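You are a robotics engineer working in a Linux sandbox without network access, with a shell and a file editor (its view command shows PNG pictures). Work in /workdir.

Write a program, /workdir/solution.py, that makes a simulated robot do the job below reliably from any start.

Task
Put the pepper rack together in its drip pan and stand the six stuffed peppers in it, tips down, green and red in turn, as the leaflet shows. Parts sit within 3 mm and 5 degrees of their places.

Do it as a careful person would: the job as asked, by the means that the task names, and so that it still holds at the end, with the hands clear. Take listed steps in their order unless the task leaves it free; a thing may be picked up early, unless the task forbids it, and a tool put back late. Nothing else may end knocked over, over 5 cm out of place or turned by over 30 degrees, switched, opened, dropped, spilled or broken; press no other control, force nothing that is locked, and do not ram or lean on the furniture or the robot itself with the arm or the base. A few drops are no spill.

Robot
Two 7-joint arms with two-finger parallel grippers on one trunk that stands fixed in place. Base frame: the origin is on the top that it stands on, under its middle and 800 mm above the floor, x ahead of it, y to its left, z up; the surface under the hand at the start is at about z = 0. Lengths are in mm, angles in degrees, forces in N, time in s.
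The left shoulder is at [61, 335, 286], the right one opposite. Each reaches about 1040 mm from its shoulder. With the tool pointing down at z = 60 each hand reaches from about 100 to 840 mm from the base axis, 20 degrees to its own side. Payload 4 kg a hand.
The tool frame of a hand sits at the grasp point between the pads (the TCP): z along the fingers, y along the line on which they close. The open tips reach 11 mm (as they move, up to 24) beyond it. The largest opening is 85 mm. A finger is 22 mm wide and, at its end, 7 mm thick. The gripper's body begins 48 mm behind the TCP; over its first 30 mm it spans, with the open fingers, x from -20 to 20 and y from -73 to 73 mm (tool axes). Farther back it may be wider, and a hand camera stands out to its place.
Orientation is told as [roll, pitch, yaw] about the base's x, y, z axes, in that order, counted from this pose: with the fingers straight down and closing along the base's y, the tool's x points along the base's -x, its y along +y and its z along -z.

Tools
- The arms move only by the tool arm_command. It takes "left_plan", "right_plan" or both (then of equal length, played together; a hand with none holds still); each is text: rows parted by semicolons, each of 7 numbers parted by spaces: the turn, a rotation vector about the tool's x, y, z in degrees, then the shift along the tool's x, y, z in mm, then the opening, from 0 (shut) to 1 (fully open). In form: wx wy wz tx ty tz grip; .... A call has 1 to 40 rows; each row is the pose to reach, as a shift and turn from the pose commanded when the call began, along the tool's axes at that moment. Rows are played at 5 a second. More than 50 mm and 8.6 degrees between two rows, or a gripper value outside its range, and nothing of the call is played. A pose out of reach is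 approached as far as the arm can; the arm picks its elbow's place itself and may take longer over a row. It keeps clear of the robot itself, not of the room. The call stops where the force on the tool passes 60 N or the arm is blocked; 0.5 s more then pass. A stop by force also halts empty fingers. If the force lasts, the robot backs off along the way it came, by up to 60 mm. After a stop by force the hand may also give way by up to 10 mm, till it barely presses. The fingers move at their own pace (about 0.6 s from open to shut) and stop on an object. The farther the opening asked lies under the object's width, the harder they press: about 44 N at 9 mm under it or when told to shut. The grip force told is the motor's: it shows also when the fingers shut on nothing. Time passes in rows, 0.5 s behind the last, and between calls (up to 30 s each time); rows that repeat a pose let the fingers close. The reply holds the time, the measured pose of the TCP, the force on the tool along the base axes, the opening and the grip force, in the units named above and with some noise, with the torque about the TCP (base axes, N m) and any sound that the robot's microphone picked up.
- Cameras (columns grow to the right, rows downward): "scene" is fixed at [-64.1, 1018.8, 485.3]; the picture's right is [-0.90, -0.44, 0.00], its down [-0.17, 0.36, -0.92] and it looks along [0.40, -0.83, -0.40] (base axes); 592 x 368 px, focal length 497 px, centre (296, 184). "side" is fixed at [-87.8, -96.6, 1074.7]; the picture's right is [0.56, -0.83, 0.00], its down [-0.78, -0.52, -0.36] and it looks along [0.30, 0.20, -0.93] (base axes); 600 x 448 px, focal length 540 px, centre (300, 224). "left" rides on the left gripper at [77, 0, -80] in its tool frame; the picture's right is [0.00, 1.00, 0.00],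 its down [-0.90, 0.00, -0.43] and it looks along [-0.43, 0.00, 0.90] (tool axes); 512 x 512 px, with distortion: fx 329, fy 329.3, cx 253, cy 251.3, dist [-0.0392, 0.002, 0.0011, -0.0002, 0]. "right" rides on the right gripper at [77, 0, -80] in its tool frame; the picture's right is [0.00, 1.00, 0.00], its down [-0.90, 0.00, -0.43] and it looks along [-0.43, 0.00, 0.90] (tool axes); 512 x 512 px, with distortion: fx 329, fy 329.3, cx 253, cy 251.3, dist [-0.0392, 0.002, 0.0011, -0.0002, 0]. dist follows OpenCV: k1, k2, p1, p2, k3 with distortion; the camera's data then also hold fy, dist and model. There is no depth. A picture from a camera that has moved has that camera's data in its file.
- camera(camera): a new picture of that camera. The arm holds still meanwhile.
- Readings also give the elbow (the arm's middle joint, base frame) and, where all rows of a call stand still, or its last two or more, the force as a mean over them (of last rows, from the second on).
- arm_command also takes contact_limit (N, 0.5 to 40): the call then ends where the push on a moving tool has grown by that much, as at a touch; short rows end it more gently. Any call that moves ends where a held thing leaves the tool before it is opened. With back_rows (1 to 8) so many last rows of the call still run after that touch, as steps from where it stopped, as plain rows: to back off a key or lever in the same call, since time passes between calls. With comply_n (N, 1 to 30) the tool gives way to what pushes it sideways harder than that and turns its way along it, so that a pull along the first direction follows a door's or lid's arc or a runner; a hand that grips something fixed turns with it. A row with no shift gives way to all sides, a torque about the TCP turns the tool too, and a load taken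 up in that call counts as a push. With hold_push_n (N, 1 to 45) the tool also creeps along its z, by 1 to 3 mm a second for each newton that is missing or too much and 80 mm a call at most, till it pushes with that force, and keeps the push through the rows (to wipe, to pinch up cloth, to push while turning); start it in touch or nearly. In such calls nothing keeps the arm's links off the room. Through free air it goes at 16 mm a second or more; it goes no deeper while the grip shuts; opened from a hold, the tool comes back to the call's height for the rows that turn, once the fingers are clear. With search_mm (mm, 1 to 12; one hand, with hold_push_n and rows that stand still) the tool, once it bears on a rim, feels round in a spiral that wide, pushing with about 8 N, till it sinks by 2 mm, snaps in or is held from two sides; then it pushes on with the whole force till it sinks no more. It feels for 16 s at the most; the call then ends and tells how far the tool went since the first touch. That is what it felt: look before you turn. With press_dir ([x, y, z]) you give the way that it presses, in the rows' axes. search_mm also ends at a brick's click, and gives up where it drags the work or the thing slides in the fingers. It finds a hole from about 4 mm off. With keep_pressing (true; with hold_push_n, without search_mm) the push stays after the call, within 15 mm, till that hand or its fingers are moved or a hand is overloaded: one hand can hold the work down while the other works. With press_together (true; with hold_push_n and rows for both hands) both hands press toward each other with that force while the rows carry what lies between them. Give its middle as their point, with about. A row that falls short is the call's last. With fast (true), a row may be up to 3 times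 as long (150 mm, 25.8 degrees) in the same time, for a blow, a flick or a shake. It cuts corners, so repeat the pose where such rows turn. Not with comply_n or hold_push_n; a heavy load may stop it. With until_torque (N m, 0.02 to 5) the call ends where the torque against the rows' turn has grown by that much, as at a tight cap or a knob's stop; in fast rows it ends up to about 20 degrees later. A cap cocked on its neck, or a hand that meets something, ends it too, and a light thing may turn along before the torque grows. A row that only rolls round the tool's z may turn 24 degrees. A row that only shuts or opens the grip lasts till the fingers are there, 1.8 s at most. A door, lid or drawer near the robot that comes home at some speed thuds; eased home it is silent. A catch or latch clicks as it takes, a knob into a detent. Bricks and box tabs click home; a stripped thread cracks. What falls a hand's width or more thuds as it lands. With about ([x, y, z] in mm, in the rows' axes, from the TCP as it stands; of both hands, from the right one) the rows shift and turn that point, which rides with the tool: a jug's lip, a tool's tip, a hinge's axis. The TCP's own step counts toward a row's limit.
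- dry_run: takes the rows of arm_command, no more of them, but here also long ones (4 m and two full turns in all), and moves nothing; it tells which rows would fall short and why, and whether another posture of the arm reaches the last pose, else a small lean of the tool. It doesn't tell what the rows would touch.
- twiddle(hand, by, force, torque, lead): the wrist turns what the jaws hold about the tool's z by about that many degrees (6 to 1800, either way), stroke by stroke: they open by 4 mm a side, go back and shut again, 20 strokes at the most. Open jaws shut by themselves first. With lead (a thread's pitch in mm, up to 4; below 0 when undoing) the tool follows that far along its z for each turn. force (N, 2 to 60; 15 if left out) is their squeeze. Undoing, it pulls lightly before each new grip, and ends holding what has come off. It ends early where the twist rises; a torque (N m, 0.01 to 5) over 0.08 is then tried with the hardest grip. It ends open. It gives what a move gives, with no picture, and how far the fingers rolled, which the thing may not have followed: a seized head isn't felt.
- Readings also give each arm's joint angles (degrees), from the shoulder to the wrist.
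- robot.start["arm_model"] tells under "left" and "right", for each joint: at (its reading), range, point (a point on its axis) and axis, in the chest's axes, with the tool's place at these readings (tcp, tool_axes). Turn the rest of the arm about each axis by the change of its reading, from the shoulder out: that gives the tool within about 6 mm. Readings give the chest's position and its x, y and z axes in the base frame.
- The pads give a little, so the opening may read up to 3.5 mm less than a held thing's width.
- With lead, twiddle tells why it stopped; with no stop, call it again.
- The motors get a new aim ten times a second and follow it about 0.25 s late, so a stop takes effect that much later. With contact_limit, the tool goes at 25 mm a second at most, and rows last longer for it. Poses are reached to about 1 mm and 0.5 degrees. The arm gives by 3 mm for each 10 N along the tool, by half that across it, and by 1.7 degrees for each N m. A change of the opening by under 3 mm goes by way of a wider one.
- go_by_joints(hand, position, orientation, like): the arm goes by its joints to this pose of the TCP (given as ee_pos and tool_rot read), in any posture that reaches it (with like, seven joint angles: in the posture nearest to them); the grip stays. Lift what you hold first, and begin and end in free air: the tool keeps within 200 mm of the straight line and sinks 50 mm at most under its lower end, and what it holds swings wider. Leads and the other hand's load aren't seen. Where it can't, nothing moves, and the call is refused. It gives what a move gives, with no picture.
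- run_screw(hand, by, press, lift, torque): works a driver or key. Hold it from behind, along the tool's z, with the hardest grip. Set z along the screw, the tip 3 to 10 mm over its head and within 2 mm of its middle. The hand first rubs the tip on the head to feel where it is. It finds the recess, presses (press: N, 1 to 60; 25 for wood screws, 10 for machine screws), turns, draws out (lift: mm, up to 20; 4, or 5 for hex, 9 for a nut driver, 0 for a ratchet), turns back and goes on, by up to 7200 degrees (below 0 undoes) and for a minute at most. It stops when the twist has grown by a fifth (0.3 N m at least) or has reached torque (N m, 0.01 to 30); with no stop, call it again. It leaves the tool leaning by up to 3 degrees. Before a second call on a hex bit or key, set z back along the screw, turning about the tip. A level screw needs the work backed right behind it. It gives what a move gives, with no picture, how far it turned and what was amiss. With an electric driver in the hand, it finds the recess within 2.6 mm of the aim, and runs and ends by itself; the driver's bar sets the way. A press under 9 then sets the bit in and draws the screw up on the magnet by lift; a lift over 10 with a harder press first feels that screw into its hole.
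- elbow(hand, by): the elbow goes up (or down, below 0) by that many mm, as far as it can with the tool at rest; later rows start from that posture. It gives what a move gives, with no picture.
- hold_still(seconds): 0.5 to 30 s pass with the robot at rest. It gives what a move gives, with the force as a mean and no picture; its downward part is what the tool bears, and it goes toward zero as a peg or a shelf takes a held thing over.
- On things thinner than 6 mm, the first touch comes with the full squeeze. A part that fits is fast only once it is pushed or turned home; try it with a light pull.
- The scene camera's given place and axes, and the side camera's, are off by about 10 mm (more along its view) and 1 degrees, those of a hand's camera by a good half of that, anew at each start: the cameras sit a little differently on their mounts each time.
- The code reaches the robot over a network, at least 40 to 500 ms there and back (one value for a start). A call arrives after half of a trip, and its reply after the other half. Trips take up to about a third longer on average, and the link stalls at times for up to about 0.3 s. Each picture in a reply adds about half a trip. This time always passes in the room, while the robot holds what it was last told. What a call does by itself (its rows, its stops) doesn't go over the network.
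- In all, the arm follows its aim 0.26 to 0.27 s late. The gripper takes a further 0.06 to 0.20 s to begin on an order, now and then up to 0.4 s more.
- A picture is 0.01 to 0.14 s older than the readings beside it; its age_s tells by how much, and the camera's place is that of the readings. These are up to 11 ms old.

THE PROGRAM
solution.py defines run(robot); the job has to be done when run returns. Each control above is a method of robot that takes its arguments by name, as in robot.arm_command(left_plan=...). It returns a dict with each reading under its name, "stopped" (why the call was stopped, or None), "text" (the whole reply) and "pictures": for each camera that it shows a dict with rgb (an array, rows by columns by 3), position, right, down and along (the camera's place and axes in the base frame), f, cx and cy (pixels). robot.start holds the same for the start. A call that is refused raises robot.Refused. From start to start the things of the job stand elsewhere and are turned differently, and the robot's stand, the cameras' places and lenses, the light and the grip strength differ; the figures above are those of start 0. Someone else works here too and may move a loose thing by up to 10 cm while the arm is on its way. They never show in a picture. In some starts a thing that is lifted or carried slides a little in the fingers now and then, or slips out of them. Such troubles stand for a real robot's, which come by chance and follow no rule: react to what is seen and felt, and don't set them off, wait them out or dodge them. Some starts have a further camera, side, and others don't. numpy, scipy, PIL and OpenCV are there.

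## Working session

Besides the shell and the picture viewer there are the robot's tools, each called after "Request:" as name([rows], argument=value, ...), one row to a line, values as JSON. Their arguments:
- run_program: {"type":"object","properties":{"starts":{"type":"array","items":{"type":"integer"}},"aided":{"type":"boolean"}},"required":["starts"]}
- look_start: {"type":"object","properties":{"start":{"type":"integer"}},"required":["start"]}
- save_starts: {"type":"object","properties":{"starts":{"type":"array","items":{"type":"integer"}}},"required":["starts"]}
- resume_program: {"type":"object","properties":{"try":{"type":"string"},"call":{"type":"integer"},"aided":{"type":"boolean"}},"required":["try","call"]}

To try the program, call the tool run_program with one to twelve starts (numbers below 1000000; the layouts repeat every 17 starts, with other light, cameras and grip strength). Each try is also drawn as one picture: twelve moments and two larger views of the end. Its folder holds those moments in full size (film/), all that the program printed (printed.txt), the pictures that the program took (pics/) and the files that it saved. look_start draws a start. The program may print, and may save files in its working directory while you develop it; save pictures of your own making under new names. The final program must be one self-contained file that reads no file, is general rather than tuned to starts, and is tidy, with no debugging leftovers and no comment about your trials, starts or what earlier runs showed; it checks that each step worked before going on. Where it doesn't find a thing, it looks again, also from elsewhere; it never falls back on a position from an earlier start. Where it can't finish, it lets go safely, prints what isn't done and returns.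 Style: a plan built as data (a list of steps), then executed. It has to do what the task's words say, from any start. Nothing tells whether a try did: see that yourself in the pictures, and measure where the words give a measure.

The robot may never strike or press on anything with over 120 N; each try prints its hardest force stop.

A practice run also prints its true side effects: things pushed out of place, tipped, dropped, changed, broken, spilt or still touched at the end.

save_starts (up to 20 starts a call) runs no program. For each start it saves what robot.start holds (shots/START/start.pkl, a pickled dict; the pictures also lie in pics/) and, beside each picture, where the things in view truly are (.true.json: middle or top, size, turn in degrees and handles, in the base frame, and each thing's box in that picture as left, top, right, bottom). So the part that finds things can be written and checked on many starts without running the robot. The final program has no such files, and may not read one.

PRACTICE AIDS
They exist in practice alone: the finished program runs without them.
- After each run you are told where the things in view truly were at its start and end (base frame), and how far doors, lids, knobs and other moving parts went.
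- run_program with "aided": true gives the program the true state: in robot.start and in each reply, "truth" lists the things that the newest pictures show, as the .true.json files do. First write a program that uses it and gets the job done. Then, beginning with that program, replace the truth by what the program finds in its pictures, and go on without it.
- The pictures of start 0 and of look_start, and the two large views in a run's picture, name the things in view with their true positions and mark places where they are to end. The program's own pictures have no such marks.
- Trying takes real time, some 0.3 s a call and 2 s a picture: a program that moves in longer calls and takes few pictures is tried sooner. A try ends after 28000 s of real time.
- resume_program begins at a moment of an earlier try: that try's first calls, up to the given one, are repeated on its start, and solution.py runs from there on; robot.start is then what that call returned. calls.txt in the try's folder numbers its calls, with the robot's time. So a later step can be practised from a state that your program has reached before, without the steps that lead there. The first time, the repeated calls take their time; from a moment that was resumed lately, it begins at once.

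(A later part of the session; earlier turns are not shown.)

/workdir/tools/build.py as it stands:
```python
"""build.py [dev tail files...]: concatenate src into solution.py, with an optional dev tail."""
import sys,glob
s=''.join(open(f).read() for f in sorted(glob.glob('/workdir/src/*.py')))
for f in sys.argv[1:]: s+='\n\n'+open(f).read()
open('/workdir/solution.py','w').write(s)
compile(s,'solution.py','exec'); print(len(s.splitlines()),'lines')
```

```bash
cd /workdir; cat src/60_search* src/70_table*
```

```text
# ---------------------------------------------------------------------------------------------
# Searching the table
# ---------------------------------------------------------------------------------------------

CELL = 2.5
MAP_X, MAP_Y = np.arange(40, 840, CELL), np.arange(-700, 760, CELL)
EDGE_BINS = 8


def colour_classes(rgb):
    red, green, blue = np.moveaxis(rgb, -1, 0)
    total = np.maximum(red + green + blue, 1)
    warmth, share = (red - blue) / total, (green - blue) / np.maximum(red - blue, 1)
    grey = (np.abs(warmth) < 0.11) & (green < 1.15 * red)
    return {"wood": (warmth > 0.14) & (share > 0.25) & (share < 0.6) & (red < 1.9 * green),
            "grey": grey, "dark": grey & (total < 270), "pale": grey & (total > 330),
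            "green": (green > 1.1 * red) & (green > 1.2 * blue),
            "red": (red > 1.65 * green) & (share < 0.13) & (red > 50),
            "bacon": (warmth > 0.08) & (red > 140) & (share > 0.11) & (share < 0.31)}


def edge_classes(rgb):
    """For each of some directions: how clearly an edge faces that way."""
    smooth = cv2.GaussianBlur(rgb, (0, 0), 0.6)
    along_x, along_y = (cv2.Sobel(smooth, cv2.CV_32F, *order) / 8 for order in ((0, 1), (1, 0)))
    doubled = ((along_x + 1j * along_y) ** 2).mean(axis=2)
    strength = np.clip(np.abs(doubled) ** 0.5 / 5 - 0.4, 0, 1)
    return {index: strength * np.cos(np.angle(doubled) - 2 * np.pi * index / EDGE_BINS) for index in range(EDGE_BINS)}


def edge_bin(angles):
    return np.round(np.asarray(angles) / 180 * EDGE_BINS).astype(int) % EDGE_BINS


class TopView:
    """Pictures laid onto a level plane, as maps of colour classes and of edge directions."""

    def __init__(self, pictures, height, hidden_by=()):
        self.height = height
        points = np.dstack(np.meshgrid(MAP_X, MAP_Y, [height], indexing="ij"))
        sums, weights = {}, 1e-9
        for picture in pictures:
            pixels = np.clip(picture.project(points), -9, 999)
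            seen = picture.sample(picture.free_view(hidden_by), pixels)
            weight = seen * (300 / np.linalg.norm(points - picture.camera[:3, 3], axis=2)).astype(np.float32) ** 6
            rgb = picture.sample(picture.rgb, pixels)
            for name, layer in {**colour_classes(rgb), **edge_classes(rgb)}.items():
                sums[name] = sums.get(name, 0) + weight * layer
            weights = weights + weight
        self.layers = {name: (layer / weights).astype(np.float32) for name, layer in sums.items()}

    def search(self, pattern, yaws, least, count=1, near=None):
        """The poses where a pattern scores best, and no less than some least score: anywhere, or near a point.

        A pattern lists (layer, weight, points). Points on the layer "edge" carry the angle of their normal.
        """
        border = int(max(np.linalg.norm(points[:, :2], axis=1).max() for _, _, points in pattern) / CELL) + 2
        padded = {name: np.pad(cv2.GaussianBlur(layer, (0, 0), 0.7), border) for name, layer in self.layers.items()}
        best, best_yaw = np.zeros((2, len(MAP_X), len(MAP_Y)), np.float32)
        for yaw in yaws:
            score = np.zeros_like(best)
            for layer, weight, points in pattern:
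                cells = np.round(carry(turn(yaw * Z), points)[:, :2] / CELL).astype(int) + border
                names = edge_bin(points[:, 2] + yaw) if layer == "edge" else [layer] * len(points)
                total = np.zeros_like(best)
                for name, (row, column) in zip(names, cells):
                    total += padded[name][row:row + len(MAP_X), column:column + len(MAP_Y)]
                score += total * (weight / len(points))
            best_yaw[score > best] = yaw
            best = np.maximum(best, score)
        if near is not None:
            best[np.hypot(MAP_X[:, None] - near[0], MAP_Y - near[1]) > 70] = 0
        poses = []
        while len(poses) < count and best.max() >= least:
            row, column = np.unravel_index(best.argmax(), best.shape)
            poses.append(place(MAP_X[row], MAP_Y[column], self.height, best_yaw[row, column]))
            cv2.circle(best, (int(column), int(row)), int(27 / CELL), 0, -1)
        return poses

    def far_edge(self):
        """How far ahead the table top reaches, at the least, where its end is in sight."""
        wood = cv2.blur(self.layers["wood"], (41, 3)) > 0.6
        ends = MAP_X[::-1][wood[::-1].argmax(axis=0)]
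        return float(np.percentile(ends[wood.any(axis=0) & (np.abs(MAP_Y + 150) < 250)], 60))


def frame_points(length, width, spacing=14.0):
    """Points round a rectangle, each with the angle of its normal."""
    xs, ys = (np.linspace(-side / 2, side / 2, int(side / spacing) + 2)[1:-1] for side in (length, width))
    return np.r_[grid(xs, (-width / 2, width / 2), [90]), grid((-length / 2, length / 2), ys, [0])]


def slab_pattern(layer, length, width):
    return [(layer, 0.5, frame_points(length - 14, width - 14)), ("wood", 0.5, frame_points(length + 16, width + 16))]


def pepper_pattern(colour):
    """A pepper lying with the middle of its bacon band at the origin and its stem end towards -y."""
    return [(colour, 0.45, np.r_[grid((-5, 0, 5), (17, 23, 29), [0]), grid([0], [35], [0])]),
            (colour, 0.3, grid((-8, 0, 8), (-17, -22), [0])),
            ("bacon", 0.25, grid((-10, 0, 10), (-5, 0, 5), [0])),
            (colour, -0.4, np.r_[grid((-9, 0, 9), (-4, 4, -35), [0]), grid((-17, 17), (23, 35), [0])])]


PLATE_PATTERN = [("edge", 0.5, np.c_[np.concatenate([ring(13.5, 0, 8) + x * X for x in HOLES])[:, :2], np.arange(48) * 45]),
                 ("edge", 0.25, frame_points(276, 56)),
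                 ("grey", 0.25, grid(np.linspace(-130, 130, 11), (-21, 21), [0]))]
FLAT_LEG_PATTERN = [("edge", 0.5, np.r_[grid((-23, 23), range(-18, 30, 8), [0]), grid(range(-16, 17, 8), [32], [90])]),
                    ("edge", 0.3, np.r_[grid((-19, -15, 15, 19), [-24], [90]), grid((-11, 11), (-28, -32), [0]),
                                        grid((-3, 3), [-40], [90])]),
                    ("grey", 0.2, np.r_[grid((-17, 0, 17), (-18, 4, 26), [0]), grid((-4, 4), [-31], [0])])]
LEAFLET_PATTERN = [("pale", 0.4, grid((8, 16), np.linspace(-200, 200, 21), [0])),
                   ("wood", 0.4, grid([-7], np.linspace(-200, 200, 21), [0])),
                   ("wood", 0.2, grid((0, 8), (-224, 224), [0]))]


@dataclass
class Clue:
    """How to find a kind of thing: by a level pattern at some height, on which the thing has a certain pose.

    A part that has strayed may have the pattern at other heights, and tilted about its x and y axes.
    """
    kind: Kind
    pattern: list
    height: float
    yaws: range
    least: float
    pose: np.ndarray
    play: tuple
    colour: str = ""
    count: int = 1
    stray_heights: tuple = ()
    stray_tilts: tuple = ()

    def guesses(self, pictures, hidden_by=(), near=None):
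        spots = TopView(pictures, self.height, hidden_by).search(self.pattern, self.yaws, self.least, self.count, near)
        return [Thing(self.kind, spot @ self.pose, self.colour) for spot in spots]

    def refit(self, pose, pictures, hidden_by=(), reaches=(8, 5, 3, 2), play=None):
        return fit_shape(self.kind.shape, pose, pictures, play or self.play, reaches, hidden_by, inverse(self.pose))

    def locate(self, near, pictures, hidden_by):
        """The best fit, in any pose near some point, to close pictures from several sides."""
        poses = []
        for picture in pictures:
            eye = picture.camera[:3, 3]
            for thing in self.guesses([picture], hidden_by, near)[:2]:
                spot = thing.pose @ inverse(self.pose)
                ray = (eye - spot[:3, 3]) / (eye[2] - self.height)
                poses += [shift((height - self.height) * ray) @ spot @ turn((*tilt, 0)) @ self.pose
                          for height, tilt in product(self.stray_heights, self.stray_tilts)]
        masks = [picture.free_view(hidden_by) for picture in pictures]
        poses.sort(key=lambda pose: -closeness(self.kind.shape, pose, pictures, masks))
        play = (8, 8 * (self.kind is not PEPPER), 5, 5, 5, 5)
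        return best_of([self.refit(pose, pictures, hidden_by, (10, 6, 4, 3, 2), play) for pose in poses[:12]])


ON_THE_TABLE = (0, 0, 3, 6, 6, 0)
PAN_CLUE = Clue(PAN, slab_pattern("dark", 296, 116), 12, range(0, 180, 3), 0.6, shift(-12 * Z), ON_THE_TABLE)
RACK_BOARD_CLUE = Clue(RACK_BOARD, slab_pattern("pale", 290, 220), 8, range(0, 180, 3), 0.6, shift(-8 * Z), ON_THE_TABLE)
PEPPER_BOARD_CLUE = Clue(PEPPER_BOARD, slab_pattern("pale", 250, 250), 8, range(0, 90, 3), 0.6, shift(-8 * Z), ON_THE_TABLE)
LEAFLET_CLUE = Clue(LEAFLET, LEAFLET_PATTERN, 0, range(-44, 45, 2), 0.4, np.eye(4), ON_THE_TABLE)
FLAT_LEG_CLUE = Clue(LEG, FLAT_LEG_PATTERN, 10, range(0, 360, 5), 0.3, LYING @ shift(0, -2, -32), (0, 0, 4, 4, 4, 0), count=8,
                     stray_heights=(4, 8, 12, 18, 25, 32), stray_tilts=tuple(product((0, -15, 15), repeat=2)))
PLATE_CLUES = [Clue(PLATE, PLATE_PATTERN, height, range(0, 180, 2), 0.3, np.eye(4), (2, 2, 2, 5, 5, 5), count=2,
                    stray_heights=(height - 7, height, height + 7), stray_tilts=tuple(product((0, -15, 15), (0, -6, 6, -13, 13))))
               for height in (17, 35, 53, 71)]
PEPPER_CLUES = [Clue(PEPPER, pepper_pattern(colour), 22, range(0, 360, 10), 0.4, LYING @ shift(-11 * Z), (2, 0, 8, 4, 4, 0.7),
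                     colour, 3, (17, 21, 25, 33, 45, 60, 72, 80), tuple((tilt, 0) for tilt in (0, -15, 15, -35, 35)))
                for colour in ("green", "red")]
PART_CLUES = [FLAT_LEG_CLUE, *PLATE_CLUES, *PEPPER_CLUES]


def nearest_turn(pose, like):
    """Of a pose and its half turn about z, the one that is turned more like another."""
    return pose if pose[:3, 0] @ like[:3, 0] >= 0 else pose @ HALF_TURN


# ---------------------------------------------------------------------------------------------
# Setting the cameras true
# ---------------------------------------------------------------------------------------------

def adjust_mounts(landmarks, sightings, reach):
    """Move the cameras on their mounts, and the landmarks on the table, till the sighted edges agree.

    A sighting is a landmark and its match in a picture.
    """
    arms = list(dict.fromkeys(match.picture.arm for _, match in sightings))
    play = np.r_[np.tile([1, 1, 1, 6, 6, 10], len(arms)), np.tile([0, 0, 3, 10, 10, 0], len(landmarks))]

    def posed(values):
        changes = [twist(six) for six in (values * play).reshape(-1, 6)]
        return ({arm: CAMERA_MOUNT @ change for arm, change in zip(arms, changes)},
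                {thing: thing.pose @ change for thing, change in zip(landmarks, changes[len(arms):])})

    def residuals(values):
        mounts, poses = posed(values)
        return np.concatenate([match.gaps(poses[thing], match.picture.tool @ mounts[match.picture.arm]) * match.weights
                               for thing, match in sightings])

    start = np.concatenate([untwist(inverse(CAMERA_MOUNT) @ arm.mount) for arm in arms])
    values = np.r_[start / play[:len(start)], np.zeros(6 * len(landmarks))]
    mounts, poses = posed(narrow_down(residuals, values, reach))
    for arm, mount in mounts.items():
        arm.mount = mount
    for thing, pose in poses.items():
        thing.pose = pose


def calibrate_cameras(pan, boards, pictures):
    """Find how the hand cameras truly sit, from pictures of the pan and the boards."""
    sightings = []
    for picture in pictures:
        fit = fit_shape(PAN.shape, pan.pose, [picture], (2, 2, 4, 10, 10, 20), (30, 20, 12, 6, 3, 2))
        if fit.good(0.55, 120):
            sightings.append((pan, Match(picture, PAN.shape, fit.pose, 2, picture.free_view())))
    if any(sum(match.picture.arm is picture.arm for _, match in sightings) < 2 for picture in pictures):
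        raise Trouble("the pan was not seen well enough to set the cameras true")
    adjust_mounts([pan], sightings, 30)
    for reach in (10, 5, 3, 2):
        sightings = [(thing, Match(picture, thing.kind.shape, thing.pose, reach, picture.free_view()))
                     for thing in (pan, *boards) for picture in pictures]
        sightings = [(thing, match) for thing, match in sightings if len(match.points) > 25]
        adjust_mounts([pan, *boards], sightings, reach)
    shares = [match.agreeing(pan.pose) / match.count for thing, match in sightings if thing is pan and match.count > 120]
    if min(shares) < 0.4:
        raise Trouble("the pictures of the pan do not agree")


# ---------------------------------------------------------------------------------------------
# What is known about the table
# ---------------------------------------------------------------------------------------------

NEAREST_WALL = 610.0
LEAFLET_ZONE = block((470, 900), (80, 900), (0, 275))
WORK_ZONE = block((100, 900), (-600, 700), (0, 80))
IN_A_HOLDER = (2, 0, 1, 0.5, 1.5, 0)
SEATED_LOOKS = {LEG: (LEG_TOP, (2, 0.3, 0.3, 0.7, 0.5, 1)),
                PLATE: (PLATE_FACE, (0.5, 1, 0.7, 2, 1.5, 4)),
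                PEPPER: (PEPPER_TOP, (0, 0, 0, 3, 3, 2))}
SEAT_TOLERANCE = 4.0
SEAT_TILT = 5.0


def solids_of(things):
    return [solid for thing in things for solid in thing.solids()]


def pepper_colour(pictures, points):
    """Which of the peppers' colours shows most where some points lie."""
    samples = np.concatenate([picture.sample(picture.rgb, picture.project(points)[None]) for picture in pictures])
    classes = colour_classes(samples)
    return max(("green", "red"), key=lambda colour: classes[colour].mean())


class Table:
    """The things as last seen. The parts in the rack are kept by their seats, posed in the pan's frame."""

    def __init__(self):
        self.pan = self.rack_board = self.pepper_board = self.leaflet = None
        self.wall = NEAREST_WALL
        self.loose, self.placed = [], {}
        self.stocked_holders = list(HOLDERS)

    def boards(self):
        return [board for board in (self.rack_board, self.pepper_board) if board]

    def rack(self, but=None):
        return [Thing(seat.kind, self.pan.pose @ pose, seat.colour) for seat, pose in self.placed.items() if seat is not but]

    def furniture(self):
        wall = block((self.wall, 1500), (-1500, 1500), (0, 900))
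        return [wall, *(self.leaflet.boxes() if self.leaflet else [LEAFLET_ZONE])]

    def obstacles(self, but=None):
        if self.pan is None:
            return [WORK_ZONE]
        things = [self.pan, *self.boards(), *self.rack(), *(part for part in self.loose if part.sure or part.kind is not LEG)]
        return [box for thing in things if thing is not but for box in thing.boxes()]

    def covers(self, but=None):
        """The solids of the parts that may hide something."""
        return solids_of([*self.rack(), *(part for part in self.loose if part.sure and part is not but)])

    def ground(self, point):
        """The height of what a thing would lie on at some point."""
        spot = np.r_[point[:2], 1, 0][None]
        return max([0.0] + [2 * base.kind.boxes[0].half[2] for base in (self.pan, *self.boards())
                            if base.boxes()[0].gap(spot) < 0])

    def target(self, seat):
        """Where a part has to go: peppers go by the plate as it sits."""
        in_pan = seat.pose
        if seat.kind is PEPPER:
            in_pan = self.placed[PLATE_SEAT] @ inverse(PLATE_SEAT.pose) @ seat.pose
        return self.pan.pose @ in_pan

    def missing(self, like):
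        """How many parts of some sort are neither in the rack nor known for sure."""
        return len(alike(SEATS, like)) - len(alike(self.placed, like)) - sum(part.sure for part in alike(self.loose, like))

    def remove(self, part):
        self.loose.remove(part)
        if part.kind is LEG and self.rack_board:
            self.stocked_holders = [holder for holder in self.stocked_holders
                                    if distance(self.rack_board.pose @ holder, part.pose) > 10]

    # From high up

    def _find(self, clue, known, pictures):
        hidden_by = solids_of(picture.arm.other.carried() for picture in pictures[:1] if picture.arm.other.load)
        for thing in clue.guesses(pictures, hidden_by):
            pose = clue.refit(thing.pose, pictures, hidden_by, (12, 8, 5, 3)).pose
            return replace(thing, pose=nearest_turn(pose, known.pose) if known else pose)
        return None

    def find_pan(self, pictures):
        pan = self._find(PAN_CLUE, self.pan, pictures)
        if pan is None:
            raise Trouble("the pan is not in sight")
        self.pan = pan

    def find_fixtures(self, pictures):
        """Find the pan, the boards, the leaflet and the wall."""
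        self.find_pan(pictures)
        self.rack_board = self._find(RACK_BOARD_CLUE, self.rack_board, pictures) or self.rack_board
        self.pepper_board = self._find(PEPPER_BOARD_CLUE, self.pepper_board, pictures) or self.pepper_board
        if self.leaflet is None:
            self.leaflet = next(iter(LEAFLET_CLUE.guesses(pictures)), None)
            self.wall = max(NEAREST_WALL, TopView(pictures, 0).far_edge() - 10)

    def find_parts(self, pictures):
        """Find the parts that are not in the rack."""
        self.loose = []
        hidden_by = self.covers() + (self.leaflet.solids() if self.leaflet else [])
        if self.missing(PLATE_SEAT):
            fit = best_of([clue.refit(part.pose, pictures, hidden_by)
                           for clue in PLATE_CLUES for part in clue.guesses(pictures, hidden_by)])
            self._add(Thing(PLATE, fit.pose), fit, 0.9)
        for clue in filter(self.missing, PEPPER_CLUES):
            for part in clue.guesses(pictures, hidden_by):
                part.pose[2, 3] = self.ground(part.pose[:3, 3]) + PEPPER_RADIUS
                self._add(part, clue.refit(part.pose, pictures, self.covers()), 0.75)
        if self.rack_board and self.missing(FLAT_LEG_CLUE):
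            self._find_legs_in_holders(pictures)
        if self.missing(FLAT_LEG_CLUE) > 0:
            fits = [FLAT_LEG_CLUE.refit(part.pose, pictures, hidden_by) for part in FLAT_LEG_CLUE.guesses(pictures, hidden_by)]
            for fit in sorted(fits, key=merit, reverse=True)[:3]:
                self._add(Thing(LEG, fit.pose), fit)

    def _add(self, part, fit, agreement=np.inf):
        note("found", part.colour, part.kind.name, fmt(fit.pose), fit)
        if fit.good(0.25, 8):
            self.loose.append(replace(part, pose=fit.pose, sure=fit.good(agreement, 20)))

    def _find_legs_in_holders(self, pictures):
        def fits_on(board):
            return [fit_shape(STANDING_LEG, board @ holder, pictures, (0.5, 0, 0.5, 0.5, 0.5, 0), (3, 2), self.covers())
                    for holder in HOLDERS]

        board = self.rack_board
        if len(self.stocked_holders) == len(HOLDERS):
            board.pose = max(board.pose, board.pose @ HALF_TURN,
                             key=lambda pose: sum((fit.agreement - 0.5) * fit.count for fit in fits_on(pose)) + 8 * pose[0, 1])
        for holder, fit in zip(HOLDERS, fits_on(board.pose)):
            stocked = any(holder is other for other in self.stocked_holders)
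            note("holder", stocked, fit)
            if stocked or fit.good(0.45, 8):
                self.loose.append(Thing(LEG, board.pose @ holder, sure=stocked))

    # From close by

    def locate(self, part, pictures):
        """Find how a doubtful part truly lies, if it is there at all."""
        if part.kind is LEG and slope(part.pose) < 45:
            fit = fit_shape(STANDING_LEG, part.pose, pictures, IN_A_HOLDER, (5, 3, 2), self.covers())
        else:
            fit = best_of([clue.locate(part.middle(), pictures, self.covers()) for clue in alike(PART_CLUES, part)])
        note("locate", part.kind.name, fmt(part.pose), "->", fmt(fit.pose), fit)
        if fit.good(0.65):
            part.pose, part.sure = fit.pose, True
            if part.kind is LEG and slope(part.pose) > 45:
                self._settle(part)

    def _settle(self, leg):
        """Correct the height of a lying leg, which pictures tell only roughly, so that it rests on what is under it."""
        inside = np.r_[grid(np.linspace(-21, 21, 15), [0], np.linspace(2, 54, 18)), grid((-8, 0, 8), [0], (58, 62, 66))]
        lifts = np.arange(-5, 5.1, 0.2)
        balls = moved_balls(np.array([raised(leg.pose, lift) for lift in lifts]), np.c_[inside, np.full(len(inside), 2)])
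        gaps = np.min([box.gap(balls) for box in (TABLE_TOP, *self.obstacles(leg))], axis=0)
        leg.pose = raised(leg.pose, lifts[np.argmin(np.abs(gaps) + 0.1 * np.abs(lifts))])
        note("settled", fmt(leg.pose))

    def confirm(self, part, picture):
        """Measure a loose part anew from where the hand hovers over it."""
        if part.kind is LEG and slope(part.pose) < 45:
            fit = fit_shape(STANDING_LEG, part.pose, [picture], IN_A_HOLDER, (5, 3, 2))
        elif part.kind is PEPPER and slope(part.pose) < 45:
            fit = fit_shape(PEPPER_TOP, part.pose, [picture], SEATED_LOOKS[PEPPER][1])
        else:
            fit = alike(PART_CLUES, part)[0].refit(part.pose, [picture], self.covers(part), (12, 8, 5, 3, 2))
        note("confirm", part.kind.name, fmt(part.pose), "->", fmt(fit.pose), fit)
        skin = carry(fit.pose, np.r_[grid((-4, 0, 4), [0], (-8, -14, -20)), ring(12.3, 35, 8)])
        if fit.count >= 12 and (not fit.good(0.5, 12) or distance(fit.pose, part.pose) > 10
                                or part.colour and pepper_colour([picture], skin) != part.colour):
            self.remove(part)
            raise Trouble(f"the {part.kind.name} is no longer where it was")
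        part.pose = fit.pose

    def sight_pan(self, pictures, hidden_by=(), tolerance=6.0):
        fit = PAN_CLUE.refit(self.pan.pose, pictures, solids_of([*self.rack(), *self.loose]) + list(hidden_by))
        note("confirm pan", fmt(self.pan.pose), "->", fmt(fit.pose), fit)
        if not fit.good(0.55) or distance(fit.pose, self.pan.pose) > tolerance:
            raise Trouble("the pan is no longer where it was")
        return fit.pose

    def measure(self, seat, pictures, hidden_by=()):
        """The fit of a part that may sit in a seat."""
        shape, play = SEATED_LOOKS[seat.kind]
        covers = {LEG: [part for part in self.loose if part.kind is PLATE],
                  PLATE: [thing for thing in self.rack() if thing.kind is PEPPER], PEPPER: []}[seat.kind]
        fit = fit_shape(shape, self.target(seat), pictures, play, (6, 4, 3, 2), solids_of(covers) + list(hidden_by))
        note("measure", seat.kind.name, fmt(inverse(self.target(seat)) @ fit.pose), fit)
        return fit

    def _check(self, seat, pictures):
        """Keep a seat's part if it sits as it should, or can't be seen. Any other part there counts as loose."""
        fit = best_of([self.measure(seat, [picture]) for picture in pictures])
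        if fit.count < 12:
            return
        there, error = fit.good(0.6, 12), inverse(self.target(seat)) @ fit.pose
        colour = seat.colour and pepper_colour(pictures, carry(fit.pose, ring(12.3, 37, 16)))
        if there or seat in self.placed:
            self.loose = [part for part in self.loose if part.kind is not seat.kind or distance(part.pose, fit.pose) > 20]
        if there and colour == seat.colour and np.abs(error[:3, 3]).max() <= SEAT_TOLERANCE and slope(error) <= SEAT_TILT:
            self.placed[seat] = inverse(self.pan.pose) @ fit.pose
        elif self.placed.pop(seat, None) is not None or there:
            self.loose.append(Thing(seat.kind, fit.pose, colour, sure=there and seat.kind is PEPPER))

    def inspect(self, pictures):
        """Find out which seats hold their parts. A plate that sits well has both legs under it."""
        self.pan.pose = self.sight_pan(pictures)
        self._check(PLATE_SEAT, pictures)
        if PLATE_SEAT in self.placed:
            self.placed = {seat: seat.pose for seat in LEG_SEATS} | self.placed
        else:
            self.placed = {seat: pose for seat, pose in self.placed.items() if seat.kind is LEG}
        for seat in PEPPER_SEATS if PLATE_SEAT in self.placed else LEG_SEATS:
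            self._check(seat, pictures)
```

```bash
cd /workdir; cat src/80_job* src/90_plan*; cat tools/ed.py tools/tr.sh
```

```text
# ---------------------------------------------------------------------------------------------
# The job
# ---------------------------------------------------------------------------------------------

SURVEY_SPOTS = [(370, -290), (400, 30), (370, 370)]
SURVEY_SHIFTS = [(0, 0), (-60, 50), (60, -60), (-70, -90), (50, 80)]
ALL_ROUND = range(0, 360, 30)
OTHER_SIDE = np.array([180, 160, 200, 135, 225, 90, 270])
HOVER = 60.0
MEETING_HEIGHT = 110.0
IN_HAND_PLAY = (1, 8, 1, 5, 0.5, 5)
SLIDES = [np.array([0, swing, 0, across, 0, out]) for swing, across, out in product((-10, 0, 10), (-5, 0, 5), (0, 6))]
MISHAPS_WITH_ONE_HOLD = 3
SPIRAL = np.tile(ring(1, 0, 8), (3, 1)) * np.linspace(1, 2.6, 24)[:, None]
SWEEP = ring(4.5, 0, 28)[:, 1:2] * X


@dataclass
class Offer:
    """The tool poses (in a part's frame) by which a hand might take the part with some grip, and their costs."""
    arm: Arm
    part: Thing
    grip: Grip
    tools: np.ndarray
    costs: np.ndarray

    def courses(self):
        return [[raised(self.part.pose @ tool, height) for height in (HOVER, HOVER / 2, 0)] for tool in self.tools]


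class Job:
    def __init__(self, robot):
        self.left, self.right = self.arms = Arm(robot, "left"), Arm(robot, "right")
        self.left.other, self.right.other = self.right, self.left
        self.table = Table()
        self.surveys, self.overview = 0, []
        self.mishaps, self.tried_grasps = 0, []

    # Getting about

    def planner(self, arm, but=None, **options):
        return Planner(arm, self.table.furniture(), self.table.obstacles(but), **options)

    def reach(self, arm, courses, extra_costs=0.0, **options):
        """Take an arm to the start of the best course, the other arm making way if it is free to and hinders."""
        if arm.other.load is None or arm.load is not None:
            costs, postures = self.planner(arm, alone=True, **options).rate(courses)
            costs = costs + extra_costs
            if not np.isfinite(costs).any():
                raise NoWay(f"the {arm.name} arm cannot reach its goal")
            if (self.planner(arm, **options).rate(courses)[0] + extra_costs).min() < costs.min() + 1.5:
                with suppress(NoWay):
                    return self.planner(arm, **options).travel(courses, extra_costs)
            self.park(arm.other, arm.balls(postures[costs.argmin()]))
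        return self.planner(arm, **options).travel(courses, extra_costs)

    def park(self, arm, clear_of=None):
        """Take an arm to its own side, where it is also well clear of some balls."""
        side, planner = (1 if arm is self.left else -1), self.planner(arm)
        spots = grid((260, 360), side * np.array([400, 480, 580]), (170 if arm.load else 300, 420))
        tools = np.array([place(*spot, yaw) @ TOOL_DOWN for spot, yaw in product(spots, range(0, 360, 45))])
        costs = (tools[:, 2, 3] + np.abs(tools[:, 1, 3])) / 100
        if clear_of is not None:
            room = [gap_between(arm.balls(posture)[12:], clear_of) for posture in planner.rate(tools[:, None])[1]]
            costs += np.maximum(110 - np.array(room), 0) / 8
        planner.travel(tools[:, None], costs)

    def loaded_arm(self):
        return next((arm for arm in self.arms if arm.load), None)

    # Looking

    def onlooker(self, point):
        """The arm to look at a point with: the nearer one, if its hand is empty."""
        nearer = self.left if point[1] > -150 else self.right
        return nearer.other if nearer.load else nearer

    def view(self, arm, target, reaches, yaws, slants):
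        """A picture of a point, from the handiest viewpoint that the other arm does not block."""
        arm.set_fingers(FULL_OPENING)
        choices = list(product(reaches, yaws, slants))
        tools = np.array([viewpoint(target, *choice) for choice in choices])
        costs = np.array([abs(reach - reaches[0]) / 30 + abs(slant - slants[0]) / 10 for reach, _, slant in choices])
        if arm.other.load:
            eyes = (tools @ arm.mount)[:, None, :3, 3]
            sight = np.pad(eyes + np.linspace(0, 0.85, 12)[:, None] * (target - eyes), [(0, 0), (0, 0), (0, 1)])
            costs = costs + np.maximum(25 - gap_between(sight, arm.other.balls()), 0) / 3
        self.reach(arm, tools[:, None], costs)
        return arm.look()

    def views(self, arm, target, reaches, yaws, slants):
        """Yields a picture of a point, and then one from the other side."""
        yield self.view(arm, target, reaches, yaws, slants)
        yield self.view(arm, target, reaches, heading(arm.pose @ TOOL_DOWN) + OTHER_SIDE, slants)

    def rack_yaws(self):
        """The yaws of viewpoints that have the whole length of the pan across the picture."""
        return heading(self.table.pan.pose) + np.add.outer((90, 270), (0, -15, 15)).ravel()

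    def survey(self):
        """Look the whole table over from high up, each time from other places."""
        offset = SURVEY_SHIFTS[self.surveys % len(SURVEY_SHIFTS)]
        self.surveys += 1
        self.overview = [self.view(self.onlooker(spot), np.r_[spot, 0], (480, 440), ALL_ROUND, (5, 15))
                         for spot in np.add(SURVEY_SPOTS, offset)]
        self.table.find_fixtures(self.overview)
        self.table.find_parts(self.overview)

    def calibrate(self):
        """Look at the pan with each hand from two sides, and set both cameras true by it."""
        pictures = list(self.overview)
        for arm in (self.right, self.left):
            pictures += self.views(arm, self.table.pan.pose[:3, 3], (260, 300), self.rack_yaws(), (8, 15, 25))
        calibrate_cameras(self.table.pan, self.table.boards(), pictures)
        self.table.find_parts(self.overview)
        note("mounts", [untwist(inverse(CAMERA_MOUNT) @ arm.mount) for arm in self.arms], fmt(self.table.pan.pose))

    def inspect(self):
        """See what sits in the rack. What seems to have left it is looked for from the other side too."""
        table, pictures = self.table, []
        middle, placed, loose = carry(table.pan.pose, 50 * Z), table.placed, table.loose
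        for picture in self.views(self.onlooker(middle), middle, (270, 310), self.rack_yaws(), (8, 15, 25)):
            pictures.append(picture)
            table.placed, table.loose = dict(placed), list(loose)
            table.inspect(pictures)
            if set(placed) <= set(table.placed):
                break

    def study_doubtful(self, seat):
        """Look closely at doubtful parts for a seat while any is unaccounted for, and strike off the rest."""
        for part in alike(self.table.loose, seat):
            if not part.sure and self.table.missing(seat) > 0:
                middle = part.middle()
                with suppress(NoWay):
                    pictures = list(self.views(self.onlooker(middle), middle, (240, 280, 330), ALL_ROUND, (22, 12, 32)))
                    self.table.locate(part, pictures)
            if not part.sure:
                self.table.remove(part)

    def measure_load(self, arm, pictures):
        """Find how the part truly sits in the hand."""
        part, pads = arm.carried(), inverse(arm.load.pose) @ shift(12 * Z)
        fit = fit_shape(part.kind.shape, part.pose, pictures, IN_HAND_PLAY, (5, 3, 2), axes=pads)
        if not fit.good(0.8):
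            guesses = [part.pose @ pads @ twist(slide) @ inverse(pads) for slide in SLIDES]
            slid = best_of([fit_shape(part.kind.shape, guess, pictures, IN_HAND_PLAY, (10, 6, 3, 2), axes=pads)
                            for guess in guesses])
            note("slides", fit, slid)
            fit = slid if merit(slid) > merit(fit) + 0.06 else fit
        note("load", part.kind.name, untwist(inverse(pads) @ inverse(part.pose) @ fit.pose @ pads), fit)
        if not fit.good(0.45):
            raise Trouble(f"the {part.kind.name} cannot be made out in the {arm.name} hand")
        arm.load.pose = inverse(arm.pose) @ fit.pose

    # Taking hold and letting go

    def close_on(self, arm, part, grip, tool):
        """Bring open fingers from a hover round a part, and shut them on it."""
        arm.set_fingers(grip.opening)
        arm.grip, arm.way_out, grasp = grip, [arm.aim], part.pose @ tool
        touched = arm.feel(grasp @ shift(grip.farther * Z), force=5 if grip.farther else 7)
        miss = (inverse(grasp) @ arm.pose)[:3, 3]
        if touched and miss[2] < -3:
            raise Trouble(f"the fingers met something on their way to the {part.kind.name}")
        arm.set_fingers(grip.squeeze)
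        if abs(arm.width - grip.width) > 2.5:
            raise Trouble(f"the fingers did not get hold of the {part.kind.name}")
        arm.load = replace(part, pose=inverse(tool @ shift(miss * (X + Z))))

    def seating_courses(self, seat, load):
        """The ways to lower a part, held in a certain way, into its seat."""
        tools = [self.table.target(seat) @ turn(spin * Z) @ inverse(load.pose) for spin in seat.kind.seat_turns]
        return [[raised(tool, seat.kind.clearance), tool] for tool in tools]

    def offer(self, arm, part, grip, seat):
        """The plainest new ways in which a grip finds room round a part. A top grip must also reach the seat."""
        tools, costs = grip.choices()
        grasps = part.pose @ tools
        for tried in self.tried_grasps:
            costs += 10 * np.exp(-np.linalg.norm((grasps - tried)[:, :3, 3], axis=1) / 8)
        usable = (grasps[:, 2, 2] < -0.4) & (self.planner(arm, part, grip=grip).hand_room(grasps) > 0.3)
        best = np.flatnonzero(usable)[np.argsort(costs[usable])[:30]]
        tools, costs = tools[best], costs[best]
        if grip is part.kind.top_grip:
            loads = [replace(part, pose=inverse(tool)) for tool in tools]
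            costs += [self.planner(arm, part, grip=grip, load=load, alone=True)
                      .rate(self.seating_courses(seat, load))[0].min() for load in loads]
        return Offer(arm, part, grip, tools, costs)

    def price(self, offer):
        """Low for the plain grips, for the hand that suits the grip, and for a part that lies in the rack's way."""
        arm, part, grip = offer.arm, offer.part, offer.grip
        if not len(offer.tools):
            return np.inf
        rating = self.planner(arm, part, grip=grip, alone=True).rate(offer.courses())[0] + offer.costs
        return (rating.min() + 10 * ((arm is self.left) != (grip is part.kind.top_grip))
                + 30 * (grip in part.kind.spare_grips) + min(distance(part.pose, self.table.pan.pose), 200) / 5)

    def pick(self, seat):
        """Take up the handiest part for a seat. Returns the arm that holds it."""
        self.study_doubtful(seat)
        offers = [self.offer(arm, part, grip, seat) for arm, part in product(self.arms, alike(self.table.loose, seat))
                  for grip in part.kind.grips()]
        if not offers:
            raise Trouble(f"no {seat.colour} {seat.kind.name} is in sight")
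        offer = min(offers, key=self.price)
        arm, part, grip = offer.arm, offer.part, offer.grip
        if not len(offer.tools):
            raise Trouble(f"the fingers find no room round the {part.kind.name}")
        arm.set_fingers(FULL_OPENING)
        tool = offer.tools[self.reach(arm, offer.courses(), offer.costs, but=part, grip=grip)]
        self.table.confirm(part, arm.look())
        self.tried_grasps.append(part.pose @ tool)
        arm.move(raised(part.pose @ tool, HOVER - 15))
        self.close_on(arm, part, grip, tool)
        self.table.remove(part)
        self.mishaps, arm.way_out = 0, [raised(arm.aim, HOVER)]
        arm.back_out()
        return arm

    def meetings(self, giver):
        """Poses in which a part may be passed over, clear of the things and leaning towards the taker, and their costs."""
        spots = grid(range(240, 521, 70), range(-320, 241, 70), [0])
        things = [self.table.pan, *self.table.loose]
        room = np.min([box.gap(np.pad(spots, [(0, 0), (0, 1)])[:, None]) for thing in things for box in thing.boxes()], axis=0)
        costs = np.maximum(90 - room, 0) / 15 + np.linalg.norm(spots[:, :2] - giver.pose[:2, 3], axis=1) / 150
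        towards = 180 if giver is self.right else 0
        return zip(*[(place(*spots[index, :2], MEETING_HEIGHT, towards + swing) @ turn(tilt * X), costs[index])
                     for index, swing, tilt in product(np.argsort(costs)[:10], (-50, -25, 0, 25, 50), (42, 52))])

    def hand_over(self, giver):
        """Pass a part that was picked up lying to the other hand, which takes it by its top. Returns that arm."""
        taker, grip = giver.other, giver.load.kind.top_grip
        tools = [grip.tool(grip.depths[0], flip=flip) for flip in EITHER_WAY]

        def takings(pose, backs):
            return [[pose @ raised(tool, back) for back in backs] for tool in tools]

        meetings, costs = self.meetings(giver)
        courses = [course for meeting in meetings for course in takings(meeting, (HOVER, 0))]
        takes = self.planner(taker, grip=grip, alone=True).rate(courses)[0].reshape(-1, len(tools)).min(axis=1)
        self.reach(giver, [[meeting @ inverse(giver.load.pose)] for meeting in meetings], costs + takes)
        taker.set_fingers(FULL_OPENING)
        tool = tools[self.reach(taker, takings(giver.carried().pose, (HOVER, 40)), grip=grip)]
        self.measure_load(giver, [giver.look(), taker.look()])
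        part = giver.carried()
        taker.move(part.pose @ raised(tool, 35))
        self.close_on(taker, part, grip, tool)
        taker.way_out, giver.way_out = None, [giver.aim @ shift(-HOVER * Z)]
        giver.let_go()
        giver.back_out()
        return taker

    def set_aside(self, arm):
        """Lay the part in a hand down on a bare spot of the table, as flat as the hand can."""
        tools, costs = [], []
        for lean in (0, -20, 20, -40, 40, -60, 60):
            tool = TOOL_DOWN @ turn(lean * Y)
            corners = np.concatenate(replace(arm.load, pose=tool @ arm.load.pose).solids())
            resting = shift(-np.r_[corners[:, :2].mean(axis=0), corners[:, 2].min()]) @ tool
            for x, y, yaw in product(range(200, 541, 68), range(-480, 481, 80), range(0, 360, 45)):
                tools.append(place(x, y, 0, yaw) @ resting)
                costs.append(np.ptp(corners[:, 2]) / 4 + distance(tools[-1], arm.pose) / 150)
        balls = moved_balls(np.array(tools) @ arm.load.pose, arm.load.kind.balls)
        room = np.min([box.gap(balls) for box in self.table.obstacles()], axis=0)
        usable = (room > 5) & (self.planner(arm).hand_room(np.array(tools)) > 4)
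        costs = np.where(usable, costs + np.maximum(70 - room, 0) / 4, np.inf)
        best = np.argsort(costs)[:150]
        tool = tools[best[self.reach(arm, [[raised(tools[index], HOVER), tools[index]] for index in best], costs[best])]]
        arm.way_out = [arm.aim]
        arm.feel(raised(tool, -3), force=3)
        self.table.loose.append(replace(arm.carried(), sure=False))
        arm.let_go()
        arm.back_out()

    def fetch(self, seat):
        """Get a part for a seat into the top grip of a hand. Returns that arm."""
        for _ in range(3):
            arm = self.loaded_arm() or self.pick(seat)
            if alike([arm.load], seat) and arm.grip not in seat.kind.spare_grips and self.mishaps < MISHAPS_WITH_ONE_HOLD:
                return arm if arm.grip is seat.kind.top_grip else self.hand_over(arm)
            self.set_aside(arm)
        raise Trouble(f"the {seat.kind.name} cannot be held so as to seat it")

    # Seating

    def watch(self, arm, point, yaws):
        """Pictures of a hand's work: its own, and one from the side by the other hand."""
        side_view = self.view(arm.other, point, (290, 340, 400), yaws, (55, 45, 65, 35))
        return [arm.look(), side_view]

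    def seat_leg(self, arm, seat):
        yaws = heading(self.table.pan.pose) + np.add.outer(EITHER_WAY, (-45, -25, 0, 25, 45)).ravel()
        pictures = self.watch(arm, carry(arm.carried().pose, 20 * Z), yaws)
        self.measure_load(arm, pictures)
        self.table.pan.pose = self.table.sight_pan(pictures, arm.carried().solids())
        tool = nearest_turn(self.table.target(seat), arm.carried().pose) @ inverse(arm.load.pose)
        arm.come_down(tool, SOCKET_TOP - PAN_FLOOR + 5)
        arm.feel(raised(tool, -4), force=9, step=2.5)
        note("leg ends", fmt(inverse(self.table.target(seat)) @ arm.carried().pose))
        arm.work_in(tool, SPIRAL, 10)
        if arm.pose[2, 3] > tool[2, 3] + 4:
            raise Trouble("the leg did not go home in its socket")

    def seat_plate(self, arm, seat):
        """A leg may lean in its socket. The sweep is wide enough to catch its tab even as it drags the tab along."""
        pan = self.table.pan.pose
        pictures = self.watch(arm, carry(pan, 60 * Z), heading(pan) + np.add.outer((90, 270), (-25, -12, 0, 12, 25)).ravel())
        self.measure_load(arm, pictures)
        self.table.sight_pan(pictures[1:], arm.carried().solids(), 2.0)
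        tool = nearest_turn(self.table.target(seat), arm.carried().pose) @ inverse(arm.load.pose)
        arm.come_down(tool, PAN_FLOOR + LEG_HEIGHT - PLATE_TOP + 7)
        arm.feel(tool, force=2.5, step=2.0)
        note("plate felt", fmt(inverse(self.table.target(seat)) @ arm.carried().pose))
        arm.work_in(tool, SWEEP @ pan[:3, :3].T, 5)
        self.measure_load(arm, [arm.look(), arm.other.look()])
        note("plate ends", fmt(inverse(self.table.target(seat)) @ arm.carried().pose))
        if carry(arm.carried().pose, np.outer((-SLOT, SLOT), X))[:, 2].max() > PLATE_TOP + 6:
            raise Trouble("the plate did not go down over both tabs")
        arm.centre_load(self.table.target(seat))
        note("plate centred", fmt(inverse(self.table.target(seat)) @ arm.carried().pose))

    def seat_pepper(self, arm, seat):
        pictures = [arm.look()]
        self.measure_load(arm, pictures)
        hole, plate = self.table.target(seat), self.table.measure(PLATE_SEAT, pictures, arm.carried().solids())
        if plate.count >= 20:
            believed, hole = hole, plate.pose @ inverse(PLATE_SEAT.pose) @ seat.pose
            if not plate.good(0.55, 20) or distance(hole, believed) > 6:
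                raise Trouble("the rack is no longer where it was")
        tool = hole @ turn(heading(inverse(hole) @ arm.carried().pose) * Z) @ inverse(arm.load.pose)
        arm.move(raised(tool, 5 - PEPPER_TIP))
        arm.feel(raised(tool, 0.5), force=3, step=3.0)
        note("pepper ends", fmt(inverse(hole) @ arm.carried().pose))
        if arm.pose[2, 3] > tool[2, 3] + 10:
            raise Trouble("the pepper did not go into its hole")
        arm.centre_load(hole)
        note("pepper centred", fmt(inverse(hole) @ arm.carried().pose))

    def fill(self, seat):
        """Fetch a part, set it in its seat, and see that it sits there."""
        arm = self.fetch(seat)
        self.reach(arm, self.seating_courses(seat, arm.load))
        arm.way_out = [arm.aim]
        {LEG: self.seat_leg, PLATE: self.seat_plate, PEPPER: self.seat_pepper}[seat.kind](arm, seat)
        self.table.placed[seat] = inverse(self.table.pan.pose) @ self.table.target(seat)
        arm.way_out = [raised(arm.aim, HOVER)]
        arm.let_go()
        arm.back_out()
        self.inspect()
        if seat not in self.table.placed:
            raise Trouble(f"the {seat.kind.name} does not sit as it should")

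    # Getting out of trouble

    def back_off(self):
        """Take both hands out of close work, an empty one first and with its fingers open."""
        for arm in sorted(self.arms, key=lambda arm: arm.load is not None):
            if arm.load is None and arm.way_out:
                arm.let_go()
            arm.back_out()

    def recover(self):
        """Back off and look afresh: at the pan if a part is in hand, or else at everything."""
        self.mishaps += 1
        self.back_off()
        if arm := self.loaded_arm():
            self.park(arm)
            self.table.find_pan([self.view(arm.other, self.table.pan.pose[:3, 3], (420, 380), ALL_ROUND, (5, 15))])
        else:
            self.survey()

    def withdraw(self):
        """Lay down whatever is still held, and take the hands clear."""
        self.back_off()
        if arm := self.loaded_arm():
            self.set_aside(arm)
        for arm in self.arms:
            self.park(arm)


# ---------------------------------------------------------------------------------------------
# The plan
# ---------------------------------------------------------------------------------------------

ATTEMPTS = 5


@dataclass(eq=False)
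class Step:
    name: str
    action: object
    seat: Seat = None


PLAN = [Step("find the pan and the parts", Job.survey),
        Step("set the cameras true", Job.calibrate),
        *[Step(f"stand leg {number} in its socket", Job.fill, seat) for number, seat in enumerate(LEG_SEATS, 1)],
        Step("lay the plate over the tabs", Job.fill, PLATE_SEAT),
        *[Step(f"stand a {colour} pepper in hole {number}", Job.fill, seat) for colour in ("green", "red")
          for number, seat in enumerate(PEPPER_SEATS, 1) if seat.colour == colour],
        Step("take the hands clear", Job.withdraw)]


def run(robot):
    job = Job(robot)
    finished, failures, upset = set(), dict.fromkeys(PLAN, 0), False

    def open_steps():
        return [step for step in PLAN if (step.seat not in job.table.placed if step.seat else step not in finished)]

    while open_steps() and max(failures.values()) < ATTEMPTS:
        step = open_steps()[0]
        try:
            if upset:
                job.recover()
                if step.action not in (Job.survey, Job.calibrate):
                    job.inspect()
            else:
                note("==", step.name)
                step.action(job, *([step.seat] if step.seat else []))
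                finished.add(step)
            upset = False
        except Trouble as trouble:
            print(f"{step.name}: {trouble}")
            note("!!", trouble)
            failures[step] += 1
            upset = True
    if open_steps():
        with suppress(Trouble):
            job.withdraw()
            finished.add(PLAN[-1])
    for step in open_steps():
        print(f"not done: {step.name}")
import glob
def sub(old,new):
    hits=[f for f in sorted(glob.glob('/workdir/src/*.py')) if old in open(f).read()]
    assert len(hits)==1,(hits,old[:60]); s=open(hits[0]).read(); assert s.count(old)==1,old[:60]
    open(hits[0],'w').write(s.replace(old,new))
def block(start,end,new):
    "replace from start up to (not including) end"
    hits=[f for f in sorted(glob.glob('/workdir/src/*.py')) if start in open(f).read()]
    assert len(hits)==1,(hits,start[:60]); s=open(hits[0]).read(); assert s.count(start)==1,start[:60]
    a=s.index(start); b=s.index(end,a+1) if end else len(s); open(hits[0],'w').write(s[:a]+new+s[b:])
#!/bin/bash
# tr.sh RUN [from] [to]: notes only; with a range of calls: everything in it
if [ -z "$2" ]; then grep -v '^   \[' /workdir/runs/$1/trace.txt | cut -c1-170
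else awk -v a=$2 -v b=$3 '/^   \[/{n=substr($1,2)+0} n>=a&&n<=b' /workdir/runs/$1/trace.txt | cut -c1-190 | sed 's/, /,/g'; fi
```

```bash
cd /workdir; python3 tools/build.py tools/rec.py tools/dev.py; cp -r src src_bak_2216; cat tools/load.py | head -80; cat tools/errs.py
```

```text
1897 lines
import glob,pickle,time,json,sys
for f in sorted(glob.glob('/workdir/src/[1-9]*.py')): exec(compile(open(f).read(),f,'exec'))
from PIL import Image
np.set_printoptions(precision=2,suppress=True,linewidth=200)
class Stub:
    def __init__(s,start): s.start=start
def load(d):
    """returns arms, pictures (with .call index), truth"""
    st,log=pickle.load(open(f'/workdir/runs/{d}/log.pkl','rb'))
    rb=Stub(st); L,R=Arm(rb,'left'),Arm(rb,'right'); L.other,R.other=R,L; A={'left':L,'right':R}; P=[]; T={}
    for i,(n,k,r) in enumerate(log):
        if isinstance(r,str): continue
        for t in r.get('truth',[]): T[(t['name'],tuple(t['centre']))]=t
        if n=='camera':
            p=Picture(r['pictures'][k['camera']],A[k['camera']]); p.call=i+1; P.append(p)
        else: L._read(r); R._read(r)
    return A,P,list(T.values())
def draw(p,things,scale=2):
    im=cv2.resize(np.clip(p.rgb,0,255).astype(np.uint8),None,fx=scale,fy=scale,interpolation=cv2.INTER_CUBIC)
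    for shape,pose in things:
        cam=inverse(pose)@p.camera; pts,_=shape.outline(p,cam)
        for u,v in (p.project(pts,cam)+.5)*scale-.5:
            if 0<=u<im.shape[1]-1 and 0<=v<im.shape[0]-1: im[int(round(v)),int(round(u))]=(0,255,255)
    return im
def sheet(ims,cols,out='/workdir/view/a.png'):
    H=max(i.shape[0] for i in ims); W=max(i.shape[1] for i in ims); M=np.zeros((H*((len(ims)+cols-1)//cols),W*cols,3),np.uint8)
    for k,i in enumerate(ims): M[k//cols*H:k//cols*H+i.shape[0],k%cols*W:k%cols*W+i.shape[1]]=i
    Image.fromarray(M).save(out)
def fmt(T): return '(%.1f,%.1f,%.1f|%.1f s%.1f)'%(*T[:3,3],heading(T),slope(T))
def note(*a): print(*a)
class Run:
    def __init__(s,d):
        s.A,P,s.T=load(d); s.P={p.call:p for p in P}; s.F=pickle.load(open(f'/workdir/runs/{d}/fits.pkl','rb'))
    def args(s,i):
        f=s.F[i]; sh=globals()[f['shape']]; sh=getattr(sh,'shape',sh); pics=[s.P[c] for c in f['calls']]
        for p,m in zip(pics,f['mounts']): p.arm.mount=m
        return dict(shape=sh,guess=f['guess'],pictures=pics,play=f['play'],reaches=f['reaches'],hidden_by=f['hidden_by'],axes=f['axes'])
    def refit(s,i,**k): return fit_shape(**{**s.args(i),**k})
    def crops(s,i,pose=None,size=380,full=False,**k):
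        a={**s.args(i),**k}; pose=s.F[i]['pose'] if pose is None else pose; out=[]
        for p in a['pictures']:
            m=Match(p,a['shape'],pose,2,p.free_view(a['hidden_by'])); cam=inverse(pose)@p.camera
            px=p.project(a['shape'].outline(p,cam)[0],cam); good=p.project(carry(pose,m.points))[abs(m.gaps(pose))<1]
            q=np.clip(px,0,511); c=(q.min(0)+q.max(0))/2; h=max(np.ptp(q,axis=0).max()/2+18,40)
            if full: c,h=np.array([255.5,255.5]),256
            k_=size/(2*h); M=np.array([[k_,0,size/2-k_*c[0]],[0,k_,size/2-k_*c[1]]])
            im=cv2.warpAffine(np.clip(p.rgb,0,255).astype(np.uint8),M,(size,size),flags=cv2.INTER_CUBIC)
            mask=p.free_view(a['hidden_by']); vis=mask[q[:,1].astype(int),q[:,0].astype(int)]>0
            for pts,col in((px[~vis],(90,90,255)),(px[vis],(255,0,255)),(good,(0,255,0))):
                for u,v in pts@M[:,:2].T+M[:,2]: cv2.circle(im,(int(round(u)),int(round(v))),1,col,-1)
            cv2.putText(im,'#%d c%d %s'%(i,p.call,p.arm.name[0]),(4,14),0,.5,(255,255,0)); out.append(im)
        return out
def arms_at(d,call):
    st,log=pickle.load(open(f'/workdir/runs/{d}/log.pkl','rb')); rb=Stub(st); L,R=Arm(rb,'left'),Arm(rb,'right'); L.other,R.other=R,L
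    for n,k,r in log[:call]:
        if n!='camera' and not isinstance(r,str): L._read(r); R._read(r)
    L.aim,R.aim=L.pose,R.pose
    return {'left':L,'right':R}
def explain(pl,courses,extra=0,top=2):
    costs,post=pl.rate(courses); costs=costs+extra; print('finite',np.isfinite(costs).sum(),'of',len(costs),'start',pl.arm.joints,'gaps',np.ravel(pl.gaps(pl.arm.joints[None],True)))
    for i in np.argsort(costs)[:top]:
        print(' goal',post[i],'%.1f'%costs[i],fmt(courses[i][0]))
        for route in pl._routes(post[i]):
            path=np.concatenate([route[:1],*[np.linspace(a,b,int(abs(b-a).max()/3)+2)[1:] for a,b in zip(route,route[1:])]])
            w,c=pl.gaps(path,True); print('   ',len(route),pl._clear(path),'wide %.0f@%d close %.0f@%d of %d play %.0f'%(w.min(),w.argmin(),c.min(),c.argmin(),len(w),pl.chain.play(path).min()))
def noway(d,k):
    s=pickle.load(open(f'/workdir/runs/{d}/noway.pkl','rb'))[k]; pl=Planner(arms_at(d,s['call'])[s['name']],[],[])
    pl.hand,pl.load,pl.others=s['hand'],s['load'],s['others']; pl.furniture=[Box(*b) for b in s['furniture']]; pl.things=[Box(*b) for b in s['things']]
    return pl,s['courses'],s['extra']
class Stop(BaseException): pass
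class Replayer:
    class Refused(Exception): pass
    def __init__(s,d,upto): s.start,s.all=pickle.load(open(f'/workdir/runs/{d}/log.pkl','rb')); s.log=[]; s.upto=upto
    def __getattr__(s,n):
        def g(**k):
            i=len(s.log)
            if i>=min(s.upto,len(s.all)): raise Stop()
            m,a,r=s.all[i]
            if m!=n or set(a)!=set(k) or a.get('camera')!=k.get('camera'): print('replay differs at',i+1,m,n); raise Stop()
            s.log.append(r)
"""errs.py RUN a b: commanded pose by dead reckoning of rows versus the reading"""
exec(open('/workdir/tools/load.py').read())
def errs(d):
    st,log=pickle.load(open(f'/workdir/runs/{d}/log.pkl','rb')); rb=Stub(st); A={n:Arm(rb,n) for n in('left','right')}; cmd={n:A[n].pose for n in A}; out=[]
    for i,(n,k,r) in enumerate(log):
        if n=='camera' or isinstance(r,str): continue
        for a in A.values(): a._read(r)
        h=k.get('hand') or ('left' if 'left_plan' in k else 'right' if 'right_plan' in k else None)
        if n=='arm_command':
            rows=np.array([x.split() for x in k[h+'_plan'].split(';')],float); t=cmd[h]@twist(rows[-1,:6]); move=t[:3,3]-cmd[h][:3,3]; cmd[h]=A[h].pose if r['stopped'] else t
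            out.append((i+1,h,len(rows),'feel' if 'contact_limit' in k else '',bool(r['stopped']),move,A[h].pose[:3,3]-t[:3,3],untwist(A[h].pose@inverse(t))[:3],A[h].joints))
        elif n=='go_by_joints': cmd[h]=A[h].pose
        elif n=='hold_still': pass
    return out
if __name__=='__main__':
    for o in errs(sys.argv[1]):
        if int(sys.argv[2])<=o[0]<=int(sys.argv[3]): print(*o[:5],*[np.round(x,1) for x in o[5:8]],o[8].round())
```

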